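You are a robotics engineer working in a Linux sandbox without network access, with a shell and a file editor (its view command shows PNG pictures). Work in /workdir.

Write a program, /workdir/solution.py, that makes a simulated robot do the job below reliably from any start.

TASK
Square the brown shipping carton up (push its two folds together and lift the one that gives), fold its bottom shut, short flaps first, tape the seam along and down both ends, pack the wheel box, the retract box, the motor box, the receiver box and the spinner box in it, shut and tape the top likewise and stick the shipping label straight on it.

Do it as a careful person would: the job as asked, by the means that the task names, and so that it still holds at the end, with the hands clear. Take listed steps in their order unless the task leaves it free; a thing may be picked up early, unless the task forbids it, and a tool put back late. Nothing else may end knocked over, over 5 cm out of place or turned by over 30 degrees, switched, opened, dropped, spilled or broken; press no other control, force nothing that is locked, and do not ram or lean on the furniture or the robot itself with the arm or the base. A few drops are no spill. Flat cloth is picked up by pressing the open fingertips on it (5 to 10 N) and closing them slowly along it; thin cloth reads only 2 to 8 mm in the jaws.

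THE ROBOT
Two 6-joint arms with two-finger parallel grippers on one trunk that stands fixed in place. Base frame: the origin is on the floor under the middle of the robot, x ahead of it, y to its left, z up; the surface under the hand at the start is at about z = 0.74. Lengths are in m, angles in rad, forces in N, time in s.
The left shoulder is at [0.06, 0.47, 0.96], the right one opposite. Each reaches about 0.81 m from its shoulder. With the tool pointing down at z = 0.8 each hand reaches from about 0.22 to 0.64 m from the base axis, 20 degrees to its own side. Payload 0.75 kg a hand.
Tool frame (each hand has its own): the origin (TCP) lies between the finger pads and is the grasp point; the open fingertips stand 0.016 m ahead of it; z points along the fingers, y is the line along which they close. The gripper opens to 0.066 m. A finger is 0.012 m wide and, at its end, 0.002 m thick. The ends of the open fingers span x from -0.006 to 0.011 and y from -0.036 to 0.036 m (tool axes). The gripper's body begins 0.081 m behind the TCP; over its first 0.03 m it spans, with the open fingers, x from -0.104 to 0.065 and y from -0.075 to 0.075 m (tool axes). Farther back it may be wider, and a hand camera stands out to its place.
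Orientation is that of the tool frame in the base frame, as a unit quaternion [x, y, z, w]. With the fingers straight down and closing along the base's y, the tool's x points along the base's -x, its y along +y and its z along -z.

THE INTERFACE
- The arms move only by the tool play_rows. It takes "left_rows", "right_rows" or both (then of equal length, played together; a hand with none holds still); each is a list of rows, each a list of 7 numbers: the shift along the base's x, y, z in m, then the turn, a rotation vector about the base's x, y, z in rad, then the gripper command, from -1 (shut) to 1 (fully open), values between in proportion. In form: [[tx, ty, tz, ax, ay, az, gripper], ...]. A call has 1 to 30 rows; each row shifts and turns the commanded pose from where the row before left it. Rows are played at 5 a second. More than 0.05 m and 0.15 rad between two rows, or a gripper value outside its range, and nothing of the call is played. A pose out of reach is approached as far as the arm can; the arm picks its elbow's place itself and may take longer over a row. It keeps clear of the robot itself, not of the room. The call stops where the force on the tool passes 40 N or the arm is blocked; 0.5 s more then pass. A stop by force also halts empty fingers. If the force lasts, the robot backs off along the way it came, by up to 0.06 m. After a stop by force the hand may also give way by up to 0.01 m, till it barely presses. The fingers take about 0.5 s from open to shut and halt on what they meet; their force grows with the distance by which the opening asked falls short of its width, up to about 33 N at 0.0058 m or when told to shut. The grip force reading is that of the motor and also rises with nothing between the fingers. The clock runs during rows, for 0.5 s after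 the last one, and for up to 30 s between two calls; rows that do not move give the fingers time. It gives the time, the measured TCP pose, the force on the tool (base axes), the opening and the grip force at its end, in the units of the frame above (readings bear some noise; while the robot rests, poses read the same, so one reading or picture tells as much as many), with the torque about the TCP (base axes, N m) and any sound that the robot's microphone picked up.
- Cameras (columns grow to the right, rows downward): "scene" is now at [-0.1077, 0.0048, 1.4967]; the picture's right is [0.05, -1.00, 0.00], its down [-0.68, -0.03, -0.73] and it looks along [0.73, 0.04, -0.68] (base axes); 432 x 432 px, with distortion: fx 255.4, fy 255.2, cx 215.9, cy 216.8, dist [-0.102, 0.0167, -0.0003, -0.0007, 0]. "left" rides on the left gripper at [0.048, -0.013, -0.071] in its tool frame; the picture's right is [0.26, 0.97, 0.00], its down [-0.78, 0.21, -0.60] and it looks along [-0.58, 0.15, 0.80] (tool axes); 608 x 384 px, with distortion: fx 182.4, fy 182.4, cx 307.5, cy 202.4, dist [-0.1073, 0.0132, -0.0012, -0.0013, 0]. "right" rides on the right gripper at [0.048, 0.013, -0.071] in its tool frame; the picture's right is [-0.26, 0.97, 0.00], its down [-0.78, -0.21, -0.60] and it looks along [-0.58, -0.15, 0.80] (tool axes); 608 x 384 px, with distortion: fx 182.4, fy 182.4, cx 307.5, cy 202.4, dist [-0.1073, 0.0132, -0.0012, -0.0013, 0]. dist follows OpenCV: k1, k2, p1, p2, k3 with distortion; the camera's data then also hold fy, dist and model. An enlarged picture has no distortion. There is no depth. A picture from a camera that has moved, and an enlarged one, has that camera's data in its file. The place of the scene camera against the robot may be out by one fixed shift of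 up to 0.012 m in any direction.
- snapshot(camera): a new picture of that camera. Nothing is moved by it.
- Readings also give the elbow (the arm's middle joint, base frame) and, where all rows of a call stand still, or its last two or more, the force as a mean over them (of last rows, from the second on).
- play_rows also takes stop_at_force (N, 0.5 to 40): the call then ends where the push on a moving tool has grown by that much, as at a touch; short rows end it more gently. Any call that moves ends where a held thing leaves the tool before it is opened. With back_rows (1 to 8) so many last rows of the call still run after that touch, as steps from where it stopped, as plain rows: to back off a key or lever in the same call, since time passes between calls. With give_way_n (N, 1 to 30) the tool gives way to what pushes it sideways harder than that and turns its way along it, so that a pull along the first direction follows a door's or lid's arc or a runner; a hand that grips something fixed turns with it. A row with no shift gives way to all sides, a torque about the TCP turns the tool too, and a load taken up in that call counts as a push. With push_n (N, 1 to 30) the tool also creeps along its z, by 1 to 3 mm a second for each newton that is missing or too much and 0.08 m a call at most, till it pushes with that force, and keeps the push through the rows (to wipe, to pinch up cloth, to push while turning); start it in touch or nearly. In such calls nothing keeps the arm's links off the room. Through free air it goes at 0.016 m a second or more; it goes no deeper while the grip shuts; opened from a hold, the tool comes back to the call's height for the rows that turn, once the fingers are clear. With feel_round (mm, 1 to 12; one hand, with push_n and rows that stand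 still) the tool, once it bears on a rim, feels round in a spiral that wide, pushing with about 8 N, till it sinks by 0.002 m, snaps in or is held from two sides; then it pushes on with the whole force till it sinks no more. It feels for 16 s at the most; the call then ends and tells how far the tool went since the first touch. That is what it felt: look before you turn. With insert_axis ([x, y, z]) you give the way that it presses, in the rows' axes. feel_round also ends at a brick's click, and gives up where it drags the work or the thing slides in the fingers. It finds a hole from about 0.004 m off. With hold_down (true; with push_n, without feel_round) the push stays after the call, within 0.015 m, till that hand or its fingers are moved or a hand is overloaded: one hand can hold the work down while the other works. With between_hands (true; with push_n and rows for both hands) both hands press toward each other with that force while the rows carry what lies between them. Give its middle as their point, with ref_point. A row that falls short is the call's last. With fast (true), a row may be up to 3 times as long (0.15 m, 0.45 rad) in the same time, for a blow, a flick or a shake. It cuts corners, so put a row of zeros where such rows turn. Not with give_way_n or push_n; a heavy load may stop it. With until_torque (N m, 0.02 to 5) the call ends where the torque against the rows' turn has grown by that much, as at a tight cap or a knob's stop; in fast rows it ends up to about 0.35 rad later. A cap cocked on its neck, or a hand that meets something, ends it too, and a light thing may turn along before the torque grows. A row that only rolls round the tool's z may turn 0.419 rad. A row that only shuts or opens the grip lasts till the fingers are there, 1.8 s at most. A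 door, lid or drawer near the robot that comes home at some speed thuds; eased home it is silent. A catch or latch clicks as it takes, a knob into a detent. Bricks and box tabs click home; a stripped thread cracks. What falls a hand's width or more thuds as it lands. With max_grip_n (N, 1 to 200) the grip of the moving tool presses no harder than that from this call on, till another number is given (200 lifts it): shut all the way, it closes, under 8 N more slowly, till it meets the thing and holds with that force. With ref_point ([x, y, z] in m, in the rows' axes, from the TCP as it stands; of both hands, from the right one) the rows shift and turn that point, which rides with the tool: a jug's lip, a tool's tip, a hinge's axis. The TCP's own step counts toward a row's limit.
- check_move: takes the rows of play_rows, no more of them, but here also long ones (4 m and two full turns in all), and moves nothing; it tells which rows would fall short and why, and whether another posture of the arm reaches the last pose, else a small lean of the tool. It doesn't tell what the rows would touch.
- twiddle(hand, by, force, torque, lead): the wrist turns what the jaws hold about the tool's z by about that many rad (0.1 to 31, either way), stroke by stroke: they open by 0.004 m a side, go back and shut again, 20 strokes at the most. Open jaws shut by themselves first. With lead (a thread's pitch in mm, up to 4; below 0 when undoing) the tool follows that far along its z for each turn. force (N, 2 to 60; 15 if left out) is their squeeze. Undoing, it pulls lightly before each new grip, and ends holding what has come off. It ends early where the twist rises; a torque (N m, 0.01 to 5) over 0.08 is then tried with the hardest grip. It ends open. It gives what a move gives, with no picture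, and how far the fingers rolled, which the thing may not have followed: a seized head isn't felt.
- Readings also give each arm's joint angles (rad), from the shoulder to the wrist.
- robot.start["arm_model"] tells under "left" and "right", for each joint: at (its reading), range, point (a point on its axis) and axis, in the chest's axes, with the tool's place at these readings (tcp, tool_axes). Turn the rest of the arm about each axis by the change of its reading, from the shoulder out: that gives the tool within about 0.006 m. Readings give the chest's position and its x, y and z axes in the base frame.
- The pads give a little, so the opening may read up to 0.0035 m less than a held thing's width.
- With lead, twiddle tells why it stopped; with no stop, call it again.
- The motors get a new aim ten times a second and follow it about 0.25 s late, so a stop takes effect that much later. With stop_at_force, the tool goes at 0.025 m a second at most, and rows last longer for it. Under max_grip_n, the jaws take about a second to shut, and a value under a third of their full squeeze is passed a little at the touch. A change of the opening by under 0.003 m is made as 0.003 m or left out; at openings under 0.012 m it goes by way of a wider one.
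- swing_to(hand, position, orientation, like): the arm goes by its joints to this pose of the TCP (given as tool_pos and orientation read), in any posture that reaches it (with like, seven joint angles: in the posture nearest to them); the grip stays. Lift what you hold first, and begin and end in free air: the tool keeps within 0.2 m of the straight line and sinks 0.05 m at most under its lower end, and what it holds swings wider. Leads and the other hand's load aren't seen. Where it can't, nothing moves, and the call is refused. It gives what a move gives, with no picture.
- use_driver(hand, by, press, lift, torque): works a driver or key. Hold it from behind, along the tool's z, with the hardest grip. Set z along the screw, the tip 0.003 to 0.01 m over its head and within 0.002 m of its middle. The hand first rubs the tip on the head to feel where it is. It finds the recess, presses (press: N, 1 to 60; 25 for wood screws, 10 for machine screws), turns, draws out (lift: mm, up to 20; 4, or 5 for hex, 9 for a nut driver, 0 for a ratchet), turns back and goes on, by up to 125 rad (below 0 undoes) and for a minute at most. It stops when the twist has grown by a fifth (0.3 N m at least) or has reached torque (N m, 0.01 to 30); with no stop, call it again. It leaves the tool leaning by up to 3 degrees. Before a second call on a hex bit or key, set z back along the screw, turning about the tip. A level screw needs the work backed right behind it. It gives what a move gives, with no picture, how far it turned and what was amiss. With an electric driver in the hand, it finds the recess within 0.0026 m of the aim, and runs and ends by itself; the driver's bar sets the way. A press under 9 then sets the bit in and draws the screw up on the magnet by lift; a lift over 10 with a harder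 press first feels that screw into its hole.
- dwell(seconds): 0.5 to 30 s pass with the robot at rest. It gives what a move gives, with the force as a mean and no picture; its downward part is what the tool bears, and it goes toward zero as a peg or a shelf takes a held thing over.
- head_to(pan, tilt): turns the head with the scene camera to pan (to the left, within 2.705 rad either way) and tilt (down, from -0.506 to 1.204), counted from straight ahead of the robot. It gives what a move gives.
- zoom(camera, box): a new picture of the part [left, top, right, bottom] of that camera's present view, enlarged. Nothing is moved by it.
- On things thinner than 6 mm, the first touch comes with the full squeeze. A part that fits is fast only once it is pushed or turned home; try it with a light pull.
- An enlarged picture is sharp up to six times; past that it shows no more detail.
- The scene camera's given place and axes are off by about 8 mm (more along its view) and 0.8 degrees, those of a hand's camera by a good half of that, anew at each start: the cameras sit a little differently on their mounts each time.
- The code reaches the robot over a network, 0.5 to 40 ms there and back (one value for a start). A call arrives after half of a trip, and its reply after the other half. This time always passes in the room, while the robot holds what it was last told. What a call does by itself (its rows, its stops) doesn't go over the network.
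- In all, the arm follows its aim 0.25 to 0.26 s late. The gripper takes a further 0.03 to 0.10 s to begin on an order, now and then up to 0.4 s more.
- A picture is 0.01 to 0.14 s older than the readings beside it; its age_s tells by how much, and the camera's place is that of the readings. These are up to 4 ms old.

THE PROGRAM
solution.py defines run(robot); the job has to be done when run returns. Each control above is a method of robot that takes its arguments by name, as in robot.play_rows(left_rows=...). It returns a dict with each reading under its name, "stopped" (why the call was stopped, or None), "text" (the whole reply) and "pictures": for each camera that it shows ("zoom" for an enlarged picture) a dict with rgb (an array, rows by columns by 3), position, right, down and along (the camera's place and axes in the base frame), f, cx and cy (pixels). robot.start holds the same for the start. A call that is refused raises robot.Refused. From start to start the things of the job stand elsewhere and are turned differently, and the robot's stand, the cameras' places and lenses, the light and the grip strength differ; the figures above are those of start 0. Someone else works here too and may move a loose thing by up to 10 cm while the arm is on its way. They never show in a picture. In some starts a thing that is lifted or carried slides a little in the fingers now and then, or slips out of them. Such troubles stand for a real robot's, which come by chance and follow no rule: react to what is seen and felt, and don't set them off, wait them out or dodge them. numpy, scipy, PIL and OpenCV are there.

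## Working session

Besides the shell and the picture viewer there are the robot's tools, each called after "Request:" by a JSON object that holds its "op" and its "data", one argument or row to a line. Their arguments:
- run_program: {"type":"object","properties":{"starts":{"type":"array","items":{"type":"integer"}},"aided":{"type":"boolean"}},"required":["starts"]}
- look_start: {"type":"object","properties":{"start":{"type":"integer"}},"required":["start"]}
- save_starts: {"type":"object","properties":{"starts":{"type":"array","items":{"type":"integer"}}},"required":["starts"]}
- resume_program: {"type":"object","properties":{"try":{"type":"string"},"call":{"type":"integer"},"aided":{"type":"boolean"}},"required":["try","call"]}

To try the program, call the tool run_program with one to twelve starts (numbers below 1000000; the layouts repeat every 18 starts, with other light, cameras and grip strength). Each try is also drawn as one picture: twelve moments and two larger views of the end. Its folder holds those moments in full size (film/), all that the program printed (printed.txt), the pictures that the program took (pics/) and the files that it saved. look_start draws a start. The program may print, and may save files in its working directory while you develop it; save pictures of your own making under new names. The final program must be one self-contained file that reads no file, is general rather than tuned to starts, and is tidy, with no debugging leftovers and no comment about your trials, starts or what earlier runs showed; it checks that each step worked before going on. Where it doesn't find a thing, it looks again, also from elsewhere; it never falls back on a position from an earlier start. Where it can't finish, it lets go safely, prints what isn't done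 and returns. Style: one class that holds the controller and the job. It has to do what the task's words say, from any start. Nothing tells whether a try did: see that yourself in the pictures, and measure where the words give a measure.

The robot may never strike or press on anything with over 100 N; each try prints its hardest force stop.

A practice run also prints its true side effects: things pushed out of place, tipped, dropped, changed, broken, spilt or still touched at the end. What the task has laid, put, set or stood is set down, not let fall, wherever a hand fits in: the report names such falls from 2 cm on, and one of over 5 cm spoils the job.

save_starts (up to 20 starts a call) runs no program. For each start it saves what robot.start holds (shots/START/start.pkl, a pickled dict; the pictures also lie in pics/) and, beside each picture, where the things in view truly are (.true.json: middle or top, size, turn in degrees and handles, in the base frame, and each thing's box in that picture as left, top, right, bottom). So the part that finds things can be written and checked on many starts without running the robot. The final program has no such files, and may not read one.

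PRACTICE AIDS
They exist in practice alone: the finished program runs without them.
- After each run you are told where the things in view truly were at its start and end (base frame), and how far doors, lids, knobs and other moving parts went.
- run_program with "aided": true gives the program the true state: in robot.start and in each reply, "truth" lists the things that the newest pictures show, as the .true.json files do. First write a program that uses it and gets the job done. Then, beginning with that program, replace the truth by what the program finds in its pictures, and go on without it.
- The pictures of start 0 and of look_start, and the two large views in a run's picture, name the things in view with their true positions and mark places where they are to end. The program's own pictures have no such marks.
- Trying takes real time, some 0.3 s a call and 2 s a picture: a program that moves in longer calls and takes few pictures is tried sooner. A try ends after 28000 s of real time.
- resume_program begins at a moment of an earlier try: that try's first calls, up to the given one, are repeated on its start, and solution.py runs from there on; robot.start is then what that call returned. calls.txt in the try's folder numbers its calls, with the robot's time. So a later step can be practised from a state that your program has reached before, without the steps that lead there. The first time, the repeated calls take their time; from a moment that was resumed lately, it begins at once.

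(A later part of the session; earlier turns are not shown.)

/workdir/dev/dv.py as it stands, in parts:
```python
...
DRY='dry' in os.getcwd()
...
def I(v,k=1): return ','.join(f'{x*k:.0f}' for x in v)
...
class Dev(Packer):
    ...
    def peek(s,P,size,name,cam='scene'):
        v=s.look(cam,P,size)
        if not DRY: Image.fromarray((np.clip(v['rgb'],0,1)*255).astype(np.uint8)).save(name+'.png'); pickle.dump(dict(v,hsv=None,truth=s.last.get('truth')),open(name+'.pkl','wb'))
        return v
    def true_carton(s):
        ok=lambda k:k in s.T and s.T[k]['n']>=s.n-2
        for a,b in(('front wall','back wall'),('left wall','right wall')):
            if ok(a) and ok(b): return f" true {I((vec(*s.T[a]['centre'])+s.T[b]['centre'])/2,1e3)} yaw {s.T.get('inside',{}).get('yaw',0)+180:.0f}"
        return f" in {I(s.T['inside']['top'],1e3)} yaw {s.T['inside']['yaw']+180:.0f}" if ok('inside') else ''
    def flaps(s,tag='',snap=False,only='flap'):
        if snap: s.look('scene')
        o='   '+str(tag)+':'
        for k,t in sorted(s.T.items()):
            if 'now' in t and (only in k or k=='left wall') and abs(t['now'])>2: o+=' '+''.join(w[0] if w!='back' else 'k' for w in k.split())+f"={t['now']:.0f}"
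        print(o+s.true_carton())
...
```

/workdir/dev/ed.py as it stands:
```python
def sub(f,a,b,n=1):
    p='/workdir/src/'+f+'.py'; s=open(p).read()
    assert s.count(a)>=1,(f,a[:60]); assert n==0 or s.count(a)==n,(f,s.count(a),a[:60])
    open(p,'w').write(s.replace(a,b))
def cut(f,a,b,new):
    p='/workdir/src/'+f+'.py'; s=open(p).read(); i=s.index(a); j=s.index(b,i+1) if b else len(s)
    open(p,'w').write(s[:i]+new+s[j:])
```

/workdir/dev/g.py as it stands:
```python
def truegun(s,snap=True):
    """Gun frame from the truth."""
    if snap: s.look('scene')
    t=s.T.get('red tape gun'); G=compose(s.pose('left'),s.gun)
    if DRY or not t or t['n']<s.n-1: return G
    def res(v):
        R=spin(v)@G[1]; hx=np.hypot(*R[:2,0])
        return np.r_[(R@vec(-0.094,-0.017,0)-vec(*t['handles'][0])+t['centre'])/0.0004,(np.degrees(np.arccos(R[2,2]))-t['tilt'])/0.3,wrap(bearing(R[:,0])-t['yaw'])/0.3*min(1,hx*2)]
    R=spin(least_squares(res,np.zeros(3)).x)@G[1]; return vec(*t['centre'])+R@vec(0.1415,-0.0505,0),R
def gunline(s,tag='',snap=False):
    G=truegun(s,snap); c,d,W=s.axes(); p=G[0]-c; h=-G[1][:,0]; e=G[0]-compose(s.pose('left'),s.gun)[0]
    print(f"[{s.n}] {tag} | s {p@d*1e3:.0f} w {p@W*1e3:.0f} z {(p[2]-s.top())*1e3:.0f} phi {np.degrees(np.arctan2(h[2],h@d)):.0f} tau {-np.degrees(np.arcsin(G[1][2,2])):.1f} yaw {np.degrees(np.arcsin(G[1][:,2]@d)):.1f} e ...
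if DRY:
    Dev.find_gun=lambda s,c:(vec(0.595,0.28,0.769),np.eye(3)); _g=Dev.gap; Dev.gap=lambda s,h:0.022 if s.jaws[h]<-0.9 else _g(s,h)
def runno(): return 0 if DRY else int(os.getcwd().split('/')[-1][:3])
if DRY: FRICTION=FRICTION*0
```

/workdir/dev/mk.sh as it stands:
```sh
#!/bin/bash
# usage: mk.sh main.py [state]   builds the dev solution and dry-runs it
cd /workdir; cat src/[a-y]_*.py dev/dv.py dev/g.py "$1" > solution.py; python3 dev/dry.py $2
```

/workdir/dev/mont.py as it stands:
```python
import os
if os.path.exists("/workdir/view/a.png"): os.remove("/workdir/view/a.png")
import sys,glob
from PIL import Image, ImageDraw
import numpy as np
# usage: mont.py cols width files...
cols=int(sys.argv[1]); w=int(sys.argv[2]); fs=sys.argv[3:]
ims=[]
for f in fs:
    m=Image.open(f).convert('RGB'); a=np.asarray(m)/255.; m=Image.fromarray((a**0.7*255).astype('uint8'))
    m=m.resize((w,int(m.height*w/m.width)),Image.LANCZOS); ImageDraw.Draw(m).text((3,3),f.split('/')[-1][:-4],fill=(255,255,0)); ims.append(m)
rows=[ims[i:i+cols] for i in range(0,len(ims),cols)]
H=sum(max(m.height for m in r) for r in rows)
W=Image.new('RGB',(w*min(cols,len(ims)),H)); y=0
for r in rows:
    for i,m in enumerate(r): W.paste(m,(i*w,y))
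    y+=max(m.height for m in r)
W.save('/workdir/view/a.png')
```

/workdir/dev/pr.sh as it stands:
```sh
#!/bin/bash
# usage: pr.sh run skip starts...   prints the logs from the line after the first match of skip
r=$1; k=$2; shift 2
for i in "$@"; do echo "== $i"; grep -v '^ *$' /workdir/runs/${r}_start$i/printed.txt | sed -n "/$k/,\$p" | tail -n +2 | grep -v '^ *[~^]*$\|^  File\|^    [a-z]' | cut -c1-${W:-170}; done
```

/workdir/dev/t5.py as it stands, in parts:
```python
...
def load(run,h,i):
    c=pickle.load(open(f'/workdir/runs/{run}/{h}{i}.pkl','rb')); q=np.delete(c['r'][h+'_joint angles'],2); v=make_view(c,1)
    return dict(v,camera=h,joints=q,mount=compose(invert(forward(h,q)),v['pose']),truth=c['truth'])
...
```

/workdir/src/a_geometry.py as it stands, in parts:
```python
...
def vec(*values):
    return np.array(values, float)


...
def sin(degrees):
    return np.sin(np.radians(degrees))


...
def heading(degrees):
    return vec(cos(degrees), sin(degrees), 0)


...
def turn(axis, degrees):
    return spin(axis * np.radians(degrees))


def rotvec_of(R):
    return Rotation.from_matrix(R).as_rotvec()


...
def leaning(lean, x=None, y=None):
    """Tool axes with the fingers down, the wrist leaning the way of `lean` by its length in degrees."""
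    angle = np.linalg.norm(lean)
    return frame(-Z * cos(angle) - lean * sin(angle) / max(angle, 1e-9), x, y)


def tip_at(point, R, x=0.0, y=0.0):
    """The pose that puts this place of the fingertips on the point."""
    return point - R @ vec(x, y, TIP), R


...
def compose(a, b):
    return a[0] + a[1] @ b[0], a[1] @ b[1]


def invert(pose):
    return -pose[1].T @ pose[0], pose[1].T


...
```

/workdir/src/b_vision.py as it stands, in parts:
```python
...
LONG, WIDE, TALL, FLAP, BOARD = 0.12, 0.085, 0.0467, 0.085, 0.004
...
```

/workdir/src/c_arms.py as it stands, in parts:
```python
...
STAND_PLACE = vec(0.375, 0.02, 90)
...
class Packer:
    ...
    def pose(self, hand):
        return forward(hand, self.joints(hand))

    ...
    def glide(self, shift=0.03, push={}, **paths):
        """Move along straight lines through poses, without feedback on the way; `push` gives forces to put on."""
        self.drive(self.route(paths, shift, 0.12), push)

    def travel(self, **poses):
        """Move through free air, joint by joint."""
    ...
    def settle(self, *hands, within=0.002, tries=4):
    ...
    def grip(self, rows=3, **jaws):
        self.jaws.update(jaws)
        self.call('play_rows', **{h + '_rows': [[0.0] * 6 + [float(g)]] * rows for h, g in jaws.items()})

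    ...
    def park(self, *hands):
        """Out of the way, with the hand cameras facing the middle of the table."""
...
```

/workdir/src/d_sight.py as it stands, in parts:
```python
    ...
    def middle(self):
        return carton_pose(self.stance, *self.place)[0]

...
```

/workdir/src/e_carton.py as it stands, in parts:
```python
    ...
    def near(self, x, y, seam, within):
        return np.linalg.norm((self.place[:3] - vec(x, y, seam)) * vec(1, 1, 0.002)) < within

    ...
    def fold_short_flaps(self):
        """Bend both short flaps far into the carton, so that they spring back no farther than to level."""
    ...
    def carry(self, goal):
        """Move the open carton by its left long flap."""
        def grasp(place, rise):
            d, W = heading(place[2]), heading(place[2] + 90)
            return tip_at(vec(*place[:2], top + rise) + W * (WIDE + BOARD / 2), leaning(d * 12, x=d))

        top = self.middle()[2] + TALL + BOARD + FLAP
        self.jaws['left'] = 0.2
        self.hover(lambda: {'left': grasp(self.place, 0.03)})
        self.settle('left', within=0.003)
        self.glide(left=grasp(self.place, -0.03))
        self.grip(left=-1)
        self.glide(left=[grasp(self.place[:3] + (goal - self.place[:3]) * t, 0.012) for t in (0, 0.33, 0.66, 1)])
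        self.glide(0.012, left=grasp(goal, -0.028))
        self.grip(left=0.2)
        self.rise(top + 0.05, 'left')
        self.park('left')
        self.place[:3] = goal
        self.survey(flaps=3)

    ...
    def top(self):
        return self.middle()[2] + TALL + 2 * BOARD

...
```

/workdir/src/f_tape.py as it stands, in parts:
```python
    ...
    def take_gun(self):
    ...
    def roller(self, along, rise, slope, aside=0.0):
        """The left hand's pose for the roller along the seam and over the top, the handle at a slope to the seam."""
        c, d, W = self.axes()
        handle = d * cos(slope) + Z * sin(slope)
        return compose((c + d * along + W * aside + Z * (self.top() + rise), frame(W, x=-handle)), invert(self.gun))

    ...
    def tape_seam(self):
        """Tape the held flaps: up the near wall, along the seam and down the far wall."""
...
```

Request:
{"op": "run_program", "data": {
  "starts": [0,3,8,12],
  "aided": true
}}

```text
start 0: the program ran to its end; ended at 154 s after 120 calls; force stops 0; side effects: none; picture: runs/074_start0/film.png
truly, at the start (base frame, m): wheel box middle [0.574, -0.255, 0.755], turned 174.0 degrees; brown shipping carton inside top [0.382, 0.096, 0.828], turned -59.0 degrees; retract box middle [0.674, -0.387, 0.756], turned 120.0 degrees; motor box middle [0.35, -0.248, 0.76], turned -6.0 degrees; receiver box middle [0.406, -0.356, 0.752], turned 38.0 degrees; spinner box middle [0.512, -0.379, 0.761], turned -54.0 degrees; shipping label middle [0.515, 0.472, 0.815], turned -88.0 degrees; brown shipping carton left wall middle [0.402, 0.149, 0.749], turned to 2.0 degrees (shut 90.0, open 0.0); brown shipping carton left bottom flap middle [0.325, 0.102, 0.749], turned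 to 0.0 degrees (shut 90.0, open 0.0); brown shipping carton left top flap middle [0.479, 0.195, 0.749], turned to 0.0 degrees (shut 90.0, open 0.0); brown shipping carton front bottom flap middle [0.339, 0.07, 0.742], turned to 0.0 degrees (shut 90.0, open 0.0); brown shipping carton front top flap middle [0.501, 0.167, 0.742], turned to 0.0 degrees (shut 90.0, open 0.0); red tape gun middle [0.454, 0.33, 0.769], turned 0.0 degrees; brown shipping carton back bottom flap middle [0.427, -0.076, 0.752], turned to 0.0 degrees (shut 90.0, open 0.0); brown shipping carton back wall middle [0.507, -0.027, 0.752], turned to 178.0 degrees (shut 90.0, open 0.0); brown shipping carton back top flap middle [0.588, 0.021, 0.752], turned to 0.0 degrees (shut 90.0, open 0.0)
truly, at the end (base frame, m): brown shipping carton middle [0.321, -0.211, 0.876], turned 2.0 degrees; wheel box middle [0.571, -0.257, 0.755], turned 175.0 degrees; brown shipping carton inside top [0.318, -0.124, 0.921], turned 2.0 degrees; retract box middle [0.674, -0.387, 0.756], turned 120.0 degrees; motor box middle [0.348, -0.248, 0.76], turned -5.0 degrees; receiver box middle [0.406, -0.356, 0.752], turned 38.0 degrees; spinner box middle [0.512, -0.379, 0.761], turned -54.0 degrees; shipping label middle [0.515, 0.472, 0.815], turned -88.0 degrees; brown shipping carton front bottom flap middle [0.321, -0.213, 0.97], turned to -2.8 degrees (shut 90.0, open 0.0); brown shipping carton left bottom flap middle [0.221, -0.131, 0.966], turned to 0.0 degrees (shut 90.0, open 0.0); brown shipping carton right bottom flap middle [0.464, -0.122, 0.966], turned to 1.1 degrees (shut 90.0, open 0.0); brown shipping carton front top flap middle [0.321, -0.21, 0.783], turned to 0.4 degrees (shut 90.0, open 0.0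); red tape gun middle [0.453, 0.33, 0.769], turned 0.0 degrees; brown shipping carton left wall middle [0.221, -0.131, 0.876], turned to 72.7 degrees (shut 90.0, open 0.0); brown shipping carton right wall middle [0.465, -0.122, 0.876], turned to 72.7 degrees (shut 90.0, open 0.0); brown shipping carton back bottom flap middle [0.365, -0.036, 0.97], turned to -8.9 degrees (shut 90.0, open 0.0)
truly, parts that move: brown shipping carton left wall turns from 90 (shut) to 0 (open) degrees: 2 at the start, 2 to 94.3 on the way, 72.7 at the end; brown shipping carton left bottom flap turns from 90 (shut) to 0 (open) degrees: 0 at the start, -0.2 to 3.2 on the way, 0 at the end; brown shipping carton left top flap turns from 90 (shut) to 0 (open) degrees: 0 at the start, -1.4 to 0 on the way, -1.2 at the end; brown shipping carton front bottom flap turns from 90 (shut) to 0 (open) degrees: 0 at the start, -2.9 to 0.3 on the way, -2.8 at the end; brown shipping carton front top flap turns from 90 (shut) to 0 (open) degrees: 0 at the start, 0 to 2.3 on the way, 0.4 at the end; brown shipping carton back bottom flap turns from 90 (shut) to 0 (open) degrees: 0 at the start, -22.8 to 0 on the way, -8.9 at the end; brown shipping carton back wall turns from 90 (shut) to 0 (open) degrees: 178 at the start, 85.7 to 178 on the way, 107.3 at the end; brown shipping carton back top flap turns from 90 (shut) to 0 (open) degrees: 0 at the start, -2.5 to 0 on the way, -0.1 at the end

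start 3: the program ran to its end; ended at 229 s after 188 calls; force stops 0; side effects: spares carton back bottom is still touched; spares carton front bottom is still touched; tape gun is still touched; picture: runs/074_start3/film.png
truly, at the start (base frame, m): wheel box middle [0.436, -0.371, 0.755], turned 79.0 degrees; brown shipping carton inside top [0.442, 0.102, 0.828], turned -103.0 degrees; retract box middle [0.56, -0.344, 0.756], turned -180.0 degrees; motor box middle [0.45, -0.261, 0.76], turned 44.0 degrees; receiver box middle [0.652, -0.152, 0.752], turned -111.0 degrees; spinner box middle [0.663, -0.257, 0.761], turned -126.0 degrees; shipping label middle [0.563, 0.472, 0.815], turned -92.0 degrees; brown shipping carton back bottom flap middle [0.356, -0.052, 0.752], turned to 0.0 degrees (shut 90.0, open 0.0); brown shipping carton back wall middle [0.447, -0.073, 0.752], turned to 178.0 degrees (shut 90.0, open 0.0); brown shipping carton left bottom flap middle [0.406, 0.147, 0.749], turned to 0.0 degrees (shut 90.0, open 0.0); brown shipping carton front bottom flap middle [0.394, 0.113, 0.742], turned to 0.0 degrees (shut 90.0, open 0.0); brown shipping carton back top flap middle [0.539, -0.094, 0.752], turned to 0.0 degrees (shut 90.0, open 0.0); brown shipping carton left wall middle [0.493, 0.126, 0.749], turned to 2.0 degrees (shut 90.0, open 0.0); brown shipping carton left top flap middle [0.581, 0.106, 0.749], turned to 0.0 degrees (shut 90.0, open 0.0); red tape gun middle [0.53, 0.314, 0.769], turned 2.0 degrees; brown shipping carton front top flap middle [0.577, 0.071, 0.742], turned to 0.0 degrees (shut 90.0, open 0.0)
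truly, at the end (base frame, m): brown shipping carton middle [0.305, 0.128, 0.876], turned -139.0 degrees; wheel box middle [0.436, -0.371, 0.755], turned 79.0 degrees; brown shipping carton inside top [0.362, 0.062, 0.921], turned -139.0 degrees; retract box middle [0.56, -0.344, 0.756], turned -180.0 degrees; motor box middle [0.449, -0.261, 0.76], turned 43.0 degrees; receiver box middle [0.652, -0.152, 0.752], turned -111.0 degrees; spinner box middle [0.663, -0.257, 0.761], turned -126.0 degrees; shipping label middle [0.563, 0.472, 0.815], turned -92.0 degrees; brown shipping carton back bottom flap middle [0.394, 0.032, 0.927], turned to 90.4 degrees (shut 90.0, open 0.0); brown shipping carton front bottom flap middle [0.334, 0.095, 0.927], turned to 89.6 degrees (shut 90.0, open 0.0); brown shipping carton left bottom flap middle [0.424, 0.115, 0.921], turned to 93.1 degrees (shut 90.0, open 0.0); red tape gun middle [0.341, 0.301, 1.071], turned -128.0 degrees; brown shipping carton right bottom flap middle [0.304, 0.013, 0.921], turned to 93.0 degrees (shut 90.0, open 0.0); brown shipping carton back wall middle [0.423, 0.0, 0.876], turned to 88.6 degrees (shut 90.0, open 0.0); brown shipping carton left wall middle [0.456, 0.144, 0.876], turned to 91.4 degrees (shut 90.0, open 0.0); brown shipping carton right wall middle [0.272, -0.016, 0.876], turned to 91.4 degrees (shut 90.0, open 0.0)
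truly, parts that move: brown shipping carton back bottom flap turns from 90 (shut) to 0 (open) degrees: 0 at the start, -14.9 to 90.4 on the way, 90.4 at the end; brown shipping carton back wall turns from 90 (shut) to 0 (open) degrees: 178 at the start, 84.2 to 178 on the way, 88.6 at the end; brown shipping carton left bottom flap turns from 90 (shut) to 0 (open) degrees: 0 at the start, -0.6 to 172 on the way, 93.1 at the end; brown shipping carton front bottom flap turns from 90 (shut) to 0 (open) degrees: 0 at the start, -3.4 to 90.4 on the way, 89.6 at the end; brown shipping carton back top flap turns from 90 (shut) to 0 (open) degrees: 0 at the start, -0.6 to 2.3 on the way, 1.1 at the end; brown shipping carton left wall turns from 90 (shut) to 0 (open) degrees: 2 at the start, 2 to 95.8 on the way, 91.4 at the end; brown shipping carton left top flap turns from 90 (shut) to 0 (open) degrees: 0 at the start, -1.5 to 0 on the way, -1.3 at the end; brown shipping carton front top flap turns from 90 (shut) to 0 (open) degrees: 0 at the start, 0 to 2.9 on the way, 1.6 at the end

start 8: the program ran to its end; ended at 384 s after 296 calls; force stops 0; side effects: spares carton back bottom is still touched; tape gun is still touched; picture: runs/074_start8/film.png
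truly, at the start (base frame, m): wheel box middle [0.393, -0.329, 0.755], turned 15.0 degrees; brown shipping carton inside top [0.389, 0.078, 0.828], turned -99.0 degrees; retract box middle [0.613, -0.299, 0.756], turned 174.0 degrees; motor box middle [0.297, -0.268, 0.76], turned -97.0 degrees; receiver box middle [0.302, -0.389, 0.752], turned 87.0 degrees; spinner box middle [0.411, -0.425, 0.761], turned 113.0 degrees; shipping label middle [0.503, 0.481, 0.815], turned -91.0 degrees; brown shipping carton right wall middle [0.402, -0.131, 0.745], turned to 2.0 degrees (shut 90.0, open 0.0); brown shipping carton back wall middle [0.408, -0.096, 0.752], turned to 178.0 degrees (shut 90.0, open 0.0); brown shipping carton right bottom flap middle [0.314, -0.117, 0.745], turned to -0.0 degrees (shut 90.0, open 0.0); brown shipping carton back top flap middle [0.501, -0.11, 0.752], turned to 0.0 degrees (shut 90.0, open 0.0); brown shipping carton left bottom flap middle [0.35, 0.12, 0.749], turned to 0.0 degrees (shut 90.0, open 0.0); brown shipping carton front bottom flap middle [0.341, 0.086, 0.742], turned to 0.0 degrees (shut 90.0, open 0.0); brown shipping carton back bottom flap middle [0.315, -0.082, 0.752], turned to 0.0 degrees (shut 90.0, open 0.0); brown shipping carton left wall middle [0.439, 0.106, 0.749], turned to 2.0 degrees (shut 90.0, open 0.0); brown shipping carton left top flap middle [0.528, 0.093, 0.749], turned to 0.0 degrees (shut 90.0, open 0.0)
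truly, at the end (base frame, m): brown shipping carton middle [0.314, 0.12, 0.876], turned -141.0 degrees; wheel box middle [0.393, -0.329, 0.755], turned 15.0 degrees; brown shipping carton inside top [0.369, 0.053, 0.921], turned -141.0 degrees; retract box middle [0.613, -0.299, 0.756], turned 174.0 degrees; motor box middle [0.297, -0.268, 0.76], turned -97.0 degrees; receiver box middle [0.302, -0.389, 0.752], turned 87.0 degrees; spinner box middle [0.411, -0.425, 0.761], turned 113.0 degrees; shipping label middle [0.503, 0.481, 0.815], turned -91.0 degrees; brown shipping carton back bottom flap middle [0.402, 0.024, 0.927], turned to 90.2 degrees (shut 90.0, open 0.0); brown shipping carton back wall middle [0.429, -0.01, 0.876], turned to 88.0 degrees (shut 90.0, open 0.0); red tape gun middle [0.47, 0.137, 1.04], turned -131.0 degrees; brown shipping carton right bottom flap middle [0.31, 0.007, 0.921], turned to 93.0 degrees (shut 90.0, open 0.0); brown shipping carton front bottom flap middle [0.342, 0.087, 0.927], turned to 90.1 degrees (shut 90.0, open 0.0); brown shipping carton left bottom flap middle [0.434, 0.104, 0.921], turned to 92.7 degrees (shut 90.0, open 0.0); brown shipping carton right wall middle [0.278, -0.022, 0.876], turned to 92.0 degrees (shut 90.0, open 0.0); brown shipping carton left wall middle [0.466, 0.133, 0.876], turned to 92.0 degrees (shut 90.0, open 0.0)
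truly, parts that move: brown shipping carton right wall turns from 90 (shut) to 0 (open) degrees: 2 at the start, 2 to 96 on the way, 92 at the end; brown shipping carton back wall turns from 90 (shut) to 0 (open) degrees: 178 at the start, 84 to 178 on the way, 88 at the end; brown shipping carton right bottom flap turns from 90 (shut) to 0 (open) degrees: -0 at the start, -3.4 to 172 on the way, 93 at the end; brown shipping carton back top flap turns from 90 (shut) to 0 (open) degrees: 0 at the start, -1.9 to 2.5 on the way, -0.9 at the end; brown shipping carton left bottom flap turns from 90 (shut) to 0 (open) degrees: 0 at the start, -1.3 to 172 on the way, 92.7 at the end; brown shipping carton front bottom flap turns from 90 (shut) to 0 (open) degrees: 0 at the start, -3.5 to 90.3 on the way, 90.1 at the end; brown shipping carton back bottom flap turns from 90 (shut) to 0 (open) degrees: 0 at the start, -16.2 to 90.4 on the way, 90.2 at the end; brown shipping carton left wall turns from 90 (shut) to 0 (open) degrees: 2 at the start, 2 to 96 on the way, 92 at the end

start 12: the program ran to its end; ended at 267 s after 233 calls; force stops 0; side effects: spares carton back bottom is still touched; spares carton front bottom is still touched; picture: runs/074_start12/film.png
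truly, at the start (base frame, m): wheel box middle [0.387, -0.462, 0.755], turned -27.0 degrees; brown shipping carton inside top [0.29, 0.105, 0.828], turned -90.0 degrees; retract box middle [0.231, -0.355, 0.756], turned 2.0 degrees; motor box middle [0.498, -0.326, 0.76], turned -81.0 degrees; receiver box middle [0.389, -0.304, 0.752], turned -64.0 degrees; spinner box middle [0.539, -0.421, 0.761], turned -114.0 degrees; shipping label middle [0.42, 0.465, 0.815], turned -90.0 degrees; brown shipping carton right top flap middle [0.425, -0.1, 0.745], turned to -0.0 degrees (shut 90.0, open 0.0); brown shipping carton right wall middle [0.335, -0.1, 0.745], turned to 2.0 degrees (shut 90.0, open 0.0); brown shipping carton back top flap middle [0.429, -0.065, 0.752], turned to 0.0 degrees (shut 90.0, open 0.0); brown shipping carton back wall middle [0.335, -0.065, 0.752], turned to 178.0 degrees (shut 90.0, open 0.0); brown shipping carton front bottom flap middle [0.241, 0.105, 0.742], turned to 0.0 degrees (shut 90.0, open 0.0); brown shipping carton left bottom flap middle [0.245, 0.14, 0.749], turned to 0.0 degrees (shut 90.0, open 0.0); brown shipping carton left wall middle [0.335, 0.14, 0.749], turned to 2.0 degrees (shut 90.0, open 0.0); brown shipping carton back bottom flap middle [0.241, -0.065, 0.752], turned to 0.0 degrees (shut 90.0, open 0.0); brown shipping carton left top flap middle [0.425, 0.14, 0.749], turned to 0.0 degrees (shut 90.0, open 0.0)
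truly, at the end (base frame, m): brown shipping carton middle [0.307, 0.128, 0.876], turned -140.0 degrees; wheel box middle [0.387, -0.462, 0.755], turned -27.0 degrees; brown shipping carton inside top [0.362, 0.061, 0.921], turned -140.0 degrees; retract box middle [0.231, -0.355, 0.756], turned 2.0 degrees; motor box middle [0.498, -0.326, 0.76], turned -81.0 degrees; receiver box middle [0.389, -0.304, 0.752], turned -64.0 degrees; shipping label middle [0.42, 0.465, 0.815], turned -90.0 degrees; brown shipping carton back bottom flap middle [0.391, 0.029, 0.927], turned to 90.5 degrees (shut 90.0, open 0.0); brown shipping carton front bottom flap middle [0.334, 0.095, 0.927], turned to 90.0 degrees (shut 90.0, open 0.0); brown shipping carton left bottom flap middle [0.424, 0.112, 0.921], turned to 93.4 degrees (shut 90.0, open 0.0); brown shipping carton right bottom flap middle [0.302, 0.012, 0.921], turned to 93.0 degrees (shut 90.0, open 0.0); brown shipping carton back wall middle [0.419, -0.005, 0.876], turned to 89.5 degrees (shut 90.0, open 0.0); brown shipping carton left wall middle [0.457, 0.139, 0.876], turned to 90.5 degrees (shut 90.0, open 0.0); brown shipping carton right wall middle [0.269, -0.016, 0.876], turned to 90.5 degrees (shut 90.0, open 0.0); brown shipping carton left top flap middle [0.457, 0.14, 0.786], turned to -1.2 degrees (shut 90.0, open 0.0); brown shipping carton front top flap middle [0.307, 0.127, 0.783], turned to 1.3 degrees (shut 90.0, open 0.0)
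truly, parts that move: brown shipping carton right top flap turns from 90 (shut) to 0 (open) degrees: -0 at the start, -0 to 1.2 on the way, 0.7 at the end; brown shipping carton right wall turns from 90 (shut) to 0 (open) degrees: 2 at the start, 2 to 94.7 on the way, 90.5 at the end; brown shipping carton back top flap turns from 90 (shut) to 0 (open) degrees: 0 at the start, -1 to 2.1 on the way, 1.1 at the end; brown shipping carton back wall turns from 90 (shut) to 0 (open) degrees: 178 at the start, 84.6 to 178 on the way, 89.5 at the end; brown shipping carton front bottom flap turns from 90 (shut) to 0 (open) degrees: 0 at the start, -3.4 to 90.4 on the way, 90 at the end; brown shipping carton left bottom flap turns from 90 (shut) to 0 (open) degrees: 0 at the start, -0.5 to 172 on the way, 93.4 at the end; brown shipping carton left wall turns from 90 (shut) to 0 (open) degrees: 2 at the start, 2 to 95.4 on the way, 90.5 at the end; brown shipping carton back bottom flap turns from 90 (shut) to 0 (open) degrees: 0 at the start, -15.1 to 90.5 on the way, 90.5 at the end
```

```bash
cd /workdir; dev/pr.sh 074 02slide 0 3 8 12 | grep -v 'see1\|heard: rip'
```

```text
== 0
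   [73] f9 see3 q0.89 450,-78,86,24 u 2,1,0,-0: lw=26 in 412,-3,828 yaw 87
SAVED 03pop 73 t 81
   [89] f11 see3 q0.93 356,8,90,31 u -7,0,-0,4: kbf=-7 lw=32 true 357,4,876 yaw 91
SAVED 04stand 89 t 104
   [105] f13 see3 q0.89 378,15,91,86 u -4,2,2,0: kbf=-7 lw=87 true 379,12,876 yaw 91
SAVED 05twist 105 t 129
  <112 play_rows> the right wrist leant on something, up to 5 N
   [120] f16 see3 q0.51 379,15,90,86 u -4,95,2,95: kbf=-9 fbf=-3 lw=73 true 343,-126,876 yaw 182
tion.py", line 1577, in g
RuntimeError: the carton is not seen in the shape that it should have
== 3
   [72] f9 see3 q0.91 454,-76,88,28 u 4,0,2,-2: lw=27 in 406,5,828 yaw 89
SAVED 03pop 72 t 78
   [88] f11 see3 q0.80 359,21,88,29 u -5,1,2,-2: kbf=-4 lw=28 true 354,23,876 yaw 90
SAVED 04stand 88 t 101
   [103] f13 see3 q0.66 376,16,89,89 u -5,0,3,-1: kbf=-4 lw=88 true 370,20,876 yaw 90
SAVED 05twist 103 t 124
   [115] f15 see3 q0.71 373,11,90,88 u -4,95,1,95: kbf=-4 lbf=102 lw=88 rbf=102 true 368,14,876 yaw 90
SAVED 06fold 115 t 148
   [130] f17 see3 q0.79 364,65,41,88 u -3,95,-2,101: kbf=-4 lbf=101 lw=88 rbf=101 in 361,71,921 yaw 42
SAVED 07carry 130 t 164
   [158] f19 see3 q0.83 367,58,41,88 u 46,87,45,90: kbf=47 ktf=2 fbf=46 lbf=94 lw=88 rbf=94 in 365,64,921 yaw 41
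SAVED 08crease 158 t 194
SAVED 09hold 168 t 205
RuntimeError: the tape gun is not in the hand
== 8
   [73] f9 see3 q0.94 458,-83,90,25 u 2,2,1,-2: lw=27 in 410,-10,828 yaw 90
SAVED 03pop 73 t 78
   [91] f11 see3 q0.90 351,16,91,32 u -5,0,0,1: kbf=-5 lw=32 true 346,14,876 yaw 91
SAVED 04stand 91 t 102
   [105] f13 see3 q0.83 378,25,91,88 u -3,1,6,-1: kbf=-5 lw=88 true 374,23,876 yaw 91
SAVED 05twist 105 t 124
   [118] f15 see3 q0.87 378,21,90,88 u -3,95,1,95: kbf=-5 lbf=104 lw=88 rbf=105 true 374,20,876 yaw 90
SAVED 06fold 118 t 149
   [132] f17 see3 q0.88 374,63,41,88 u -5,96,0,100: kbf=-5 lbf=99 lw=88 rbf=99 in 373,64,921 yaw 41
SAVED 07carry 132 t 165
   [157] f19 see3 q0.93 378,56,39,88 u 48,93,48,90: kbf=47 ktf=2 fbf=46 lbf=93 lw=88 rbf=93 in 378,56,921 yaw 39
SAVED 08crease 157 t 192
SAVED 09hold 168 t 204
  <202 play_rows> heard: snap, rip
  <214 play_rows> heard: snap
   [228] f25 see3 q0.89 376,52,39,91 u 92,106,96,91: kbf=90 fbf=90 lbf=93 lw=92 rbf=93 in 370,49,921 yaw 39
SAVED 10tape 229 t 297
SAVED 11hold 240 t 308
  <279 play_rows> heard: snap
elf.insist(hold_and_tape, self.taped, 'the seam is not taped')
RuntimeError: the tape is not cut
== 12
   [72] f9 see3 q0.89 457,-78,90,26 u 1,2,-1,-1: lw=27 in 412,-4,828 yaw 90
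SAVED 03pop 72 t 78
   [89] f11 see3 q0.79 354,18,90,28 u -5,5,3,3: kbf=-7 lw=28 true 352,17,876 yaw 91
SAVED 04stand 89 t 102
   [103] f13 see3 q0.88 377,17,91,88 u -3,2,2,-1: kbf=-6 lw=87 true 374,17,876 yaw 91
SAVED 05twist 103 t 125
   [115] f15 see3 q0.79 373,18,91,88 u -3,95,1,95: kbf=-6 lbf=105 lw=88 rbf=106 true 370,18,876 yaw 92
SAVED 06fold 115 t 149
   [129] f17 see3 q0.81 365,63,41,88 u -4,96,-0,103: kbf=-6 lbf=98 lw=88 rbf=99 in 366,66,921 yaw 40
SAVED 07carry 129 t 165
   [157] f19 see3 q0.77 366,61,40,88 u 49,92,50,90: kbf=47 ktf=2 fbf=46 lbf=93 lw=88 rbf=93 in 367,63,921 yaw 40
SAVED 08crease 157 t 195
SAVED 09hold 167 t 206
  <173 play_rows> left hand OOR: row 2 (row 2: the arm would meet the robot's body; short by 0.019 m and 0.0 rad)
  <174 play_rows> left hand OOR: row 1 (row 1: the arm would meet the robot's body; short by 0.008 m and 0.07 rad)
  <175 play_rows> left hand OOR: row 1 (row 1: the arm would meet the robot's body; short by 0.009 m and 0.017 rad)
  <176 play_rows> left hand OOR: row 1 (row 1: the arm would meet the robot's body; short by 0.009 m and 0.017 rad)
  <178 play_rows> left hand OOR: row 1 (row 1: the arm would meet the robot's body; short by 0.011 m and 0.017 rad)
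  <227 play_rows> left hand OOR: row 2 (row 2: the arm would meet the robot's body; short by 0.003 m and 0.017 rad)
RuntimeError: the tape gun cannot be taken
```

```bash
cd /workdir; python3 - <<'EOF'
import pickle,numpy as np
np.set_printoptions(precision=2,suppress=True,linewidth=200)
for r,a,b in (('074_start0',106,113),('074_start3',104,110)):
  for n,aim,goal,x in pickle.load(open(f'runs/{r}/log2.pkl','rb')):
    if a<=n<=b: print(n,np.array(x['right_joint angles']),goal['right'],x['right_elbow'],np.array(x['left_joint angles'])[4:])
EOF
ls runs/074_start3/fit*.jpg | tail -2; python3 dev/mont.py 3 430 $(ls runs/074_start3/fit*.jpg | tail -1) runs/074_start8/tape_seam10.png runs/074_start0/film/10*.png; grep -v '^ *$' runs/074_start8/printed.txt | sed -n '/09hold/,$p' | cut -c1-120 | head -30
```

```text
106 [0.41 0.1  0.   1.97 1.34 1.02 1.26] [0.4  0.1  1.98 1.39 1.06 1.18] [0.1409, -0.435, 1.2529] [1.34 1.06 1.19]
108 [0.43 0.19 0.   2.03 1.44 0.99 1.08] [0.41 0.2  2.04 1.49 1.02 1.  ] [0.166, -0.422, 1.2431] [1.44 1.02 1.01]
109 [0.42 0.2  0.   2.04 1.46 1.   1.04] [0.41 0.2  2.04 1.49 1.02 1.  ] [0.166, -0.422, 1.2431] [1.47 1.04 0.96]
110 [0.82 0.44 0.   1.47 0.29 0.95 2.24] [0.8  0.45 1.51 0.3  0.94 2.22] [0.1841, -0.3369, 1.2059] [0.29 0.93 2.16]
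111 [ 0.91  0.72  0.    1.06 -0.18  1.6   2.52] [ 0.93  0.7   1.08 -0.16  1.57  2.5 ] [0.209, -0.2779, 1.1459] [-0.17  1.53  2.43]
112 [0.8  0.48 0.   1.49 0.26 0.97 2.26] [0.81 0.46 1.5  0.3  0.96 2.23] [0.1919, -0.3331, 1.1989] [0.27 0.95 2.17]
113 [0.81 0.41 0.   1.1  0.19 1.4  2.42] [0.81 0.37 1.15 0.25 1.37 2.35] [0.1811, -0.3428, 1.2111] [0.21 1.35 2.33]
104 [0.46 0.08 0.   2.02 1.31 0.99 1.25] [0.42 0.07 2.02 1.42 1.02 1.18] [0.135, -0.4321, 1.254] [1.33 1.13 1.2 ]
106 [0.48 0.19 0.   2.06 1.41 0.97 1.07] [0.43 0.19 2.06 1.51 1.   1.  ] [0.163, -0.4171, 1.243] [1.43 1.08 1.01]
107 [0.47 0.2  0.   2.06 1.43 0.99 1.03] [0.43 0.19 2.06 1.51 1.   1.  ] [0.1659, -0.417, 1.242] [1.43 1.08 1.01]
108 [0.86 0.48 0.   1.51 0.21 0.95 2.27] [0.81 0.45 1.52 0.3  0.93 2.24] [0.1848, -0.3249, 1.1991] [0.29 0.95 2.19]
109 [ 0.99  0.73  0.    1.07 -0.22  1.59  2.53] [ 0.93  0.7   1.08 -0.15  1.58  2.52] [0.1953, -0.2649, 1.1429] [-0.18  1.53  2.5 ]
110 [0.86 0.49 0.   1.49 0.2  0.97 2.28] [0.81 0.45 1.5  0.29 0.95 2.25] [0.187, -0.3229, 1.197] [0.27 0.97 2.21]
runs/074_start3/fit023.jpg
runs/074_start3/fit024.jpg
SAVED 09hold 168 t 204
  <189 play_rows> heard: rip
  <191 play_rows> heard: rip
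  <202 play_rows> heard: snap, rip
  <203 play_rows> heard: rip, rip
  <214 play_rows> heard: snap
   [228] f25 see3 q0.89 376,52,39,91 u 92,106,96,91: kbf=90 fbf=90 lbf=93 lw=92 rbf=93 in 370,49,921 yaw 39
SAVED 10tape 229 t 297
   [232] f26 see1 q0.98 377,52,39,92 u 92,106,96,91: kbf=90 fbf=90 lbf=93 lw=92 rbf=93 true 373,51,876 yaw 39
   [240] f27 see1 q0.91 377,53,39,93 u 91,90,91,90: kbf=90 fbf=90 lbf=93 lw=92 rbf=93 true 373,52,876 yaw 39
SAVED 11hold 240 t 308
  <261 play_rows> heard: rip
  <262 play_rows> heard: rip
  <270 play_rows> heard: rip
  <279 play_rows> heard: snap
elf.insist(hold_and_tape, self.taped, 'the seam is not taped')
    ~~~~~~~~~~~^^^^^^^^^^^^^^^^^^^^^^^^^^^^^^^^^^^^^^^^^^^^^^^^^^^^
  File "solution.py", line 721, in insist
    action()
    ~~~~~~^^
  File "solution.py", line 1202, in hold_and_tape
    self.tape_seam()
    ~~~~~~~~~~~~~~^^
  File "solution.py", line 1577, in g
    r=f(s,*a,**k); s.v['k']=s.v.get('k',0)+1
  File "solution.py", line 1184, in tape_seam
    raise RuntimeError('the tape is not cut')
RuntimeError: the tape is not cut
```

View /workdir/view/a.png

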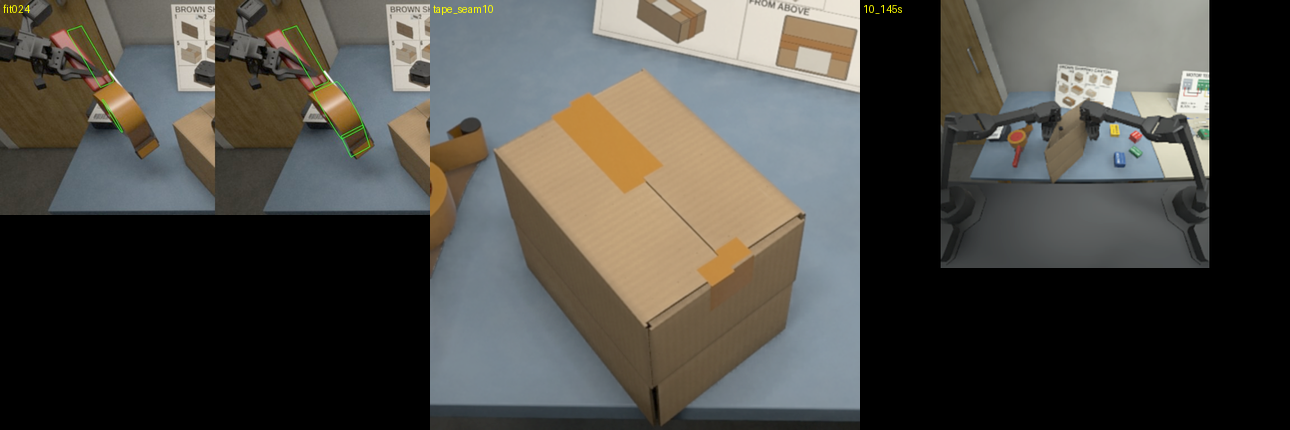

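```bash
cd /workdir; cat > /tmp/e.py <<'EOF'
exec(open('/workdir/dev/ed.py').read())
sub('e_carton','''        """Move the open carton by its left long flap."""
        def grasp(place, rise):
            d, W = heading(place[2]), heading(place[2] + 90)
            return tip_at(vec(*place[:2], top + rise) + W * (WIDE + BOARD / 2), leaning(d * 12, x=d))
''','''        """Move the open carton by its left long flap, and leave that flap leaning out, clear of the short ones."""
        def grasp(place, rise, out=0):
            d, W = heading(place[2]), heading(place[2] + 90)
            spot = vec(*place[:2], top + rise) + W * (WIDE + BOARD / 2 + (FLAP + rise) * sin(out))
            return tip_at(spot, turn(d, -out) @ leaning(d * 12, x=d))
''')
sub('e_carton',"""        self.glide(left=[grasp(self.place[:3] + (goal - self.place[:3]) * t, 0.012) for t in (0, 0.33, 0.66, 1)])
        self.glide(0.012, left=grasp(goal, -0.028))
        self.grip(left=0.2)
""","""        if not self.near(*goal, 0.015):
            self.glide(left=[grasp(self.place[:3] + (goal - self.place[:3]) * t, 0.012) for t in (0, 0.33, 0.66, 1)])
            self.place[:3] = goal
        self.glide(0.012, left=[grasp(self.place, -0.028), grasp(self.place, -0.03, 16), grasp(self.place, -0.03, 10)])
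        self.grip(left=0.2)
""")
sub('e_carton',"        self.park('left')\n        self.place[:3] = goal\n","        self.park('left')\n")
EOF
python3 /tmp/e.py; cat > dev/n3.py <<'EOF'
def main(robot,S):
    k=5 if DRY else int(os.getcwd().split('start')[-1])
    if DRY: k=int(os.environ.get('K',0))
    if k==0:
        s=Dev(robot,'074_start0/05twist',105); S.append(s)
        s.carry(STAND_PLACE); s.flaps(snap=True); print(s.T.get('front bottom flap',{}).get('now'))
        s.fold_short_flaps()
    else:
        s=Dev(robot,f'074_start{k}/09hold',168); S.append(s); s.verbose=True
        s.take_gun(); gunline(s,'taken',True)
        s.travel(left=s.roller(0.08, 0.93 - s.top(), 48, 0.2)); s.settle('left', within=0.004); gunline(s,'shown',True)
        G=truegun(s); A=compose(s.pose('left'),s.gun); e=compose(invert(A),G); print('in gun axes',I(e[0],1e3),I(np.degrees(rotvec_of(e[1]))))
        s.take_gun=lambda:None
        f=s.feel_gun
        def fg():
            try: f()
            except RuntimeError: pass
            print('q',LASTQ[0]); gunline(s,'felt',True)
        s.feel_gun=fg
        s.tape_seam(); s.peek(s.middle(),0.4,'end')
EOF
bash dev/mk.sh dev/n3.py 074_start0/05twist | tail -3; K=8 python3 dev/dry.py 074_start8/09hold | tail -2
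```

```text
dry ok 128
DRY 236 left q [ 0.55  0.17  2.36 -0.91  0.31 -1.71] [ 0.59  0.25  2.43 -1.69  0.35 -0.88]
dry ok 245
```

```bash
cd /workdir; ls; wc -l src/*.py; cat dev/n3.py
```

```text
__pycache__
dev
pics
runs
shots
solution.py
src
start0
view
  164 src/a_geometry.py
  203 src/b_vision.py
  200 src/c_arms.py
  139 src/d_sight.py
  345 src/e_carton.py
  155 src/f_tape.py
  124 src/g_pack.py
   92 src/h_label.py
   39 src/y_job.py
    4 src/z_run.py
 1465 total
def main(robot,S):
    k=5 if DRY else int(os.getcwd().split('start')[-1])
    if DRY: k=int(os.environ.get('K',0))
    if k==0:
        s=Dev(robot,'074_start0/05twist',105); S.append(s)
        s.carry(STAND_PLACE); s.flaps(snap=True); print(s.T.get('front bottom flap',{}).get('now'))
        s.fold_short_flaps()
    else:
        s=Dev(robot,f'074_start{k}/09hold',168); S.append(s); s.verbose=True
        s.take_gun(); gunline(s,'taken',True)
        s.travel(left=s.roller(0.08, 0.93 - s.top(), 48, 0.2)); s.settle('left', within=0.004); gunline(s,'shown',True)
        G=truegun(s); A=compose(s.pose('left'),s.gun); e=compose(invert(A),G); print('in gun axes',I(e[0],1e3),I(np.degrees(rotvec_of(e[1]))))
        s.take_gun=lambda:None
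        f=s.feel_gun
        def fg():
            try: f()
            except RuntimeError: pass
            print('q',LASTQ[0]); gunline(s,'felt',True)
        s.feel_gun=fg
        s.tape_seam(); s.peek(s.middle(),0.4,'end')
```

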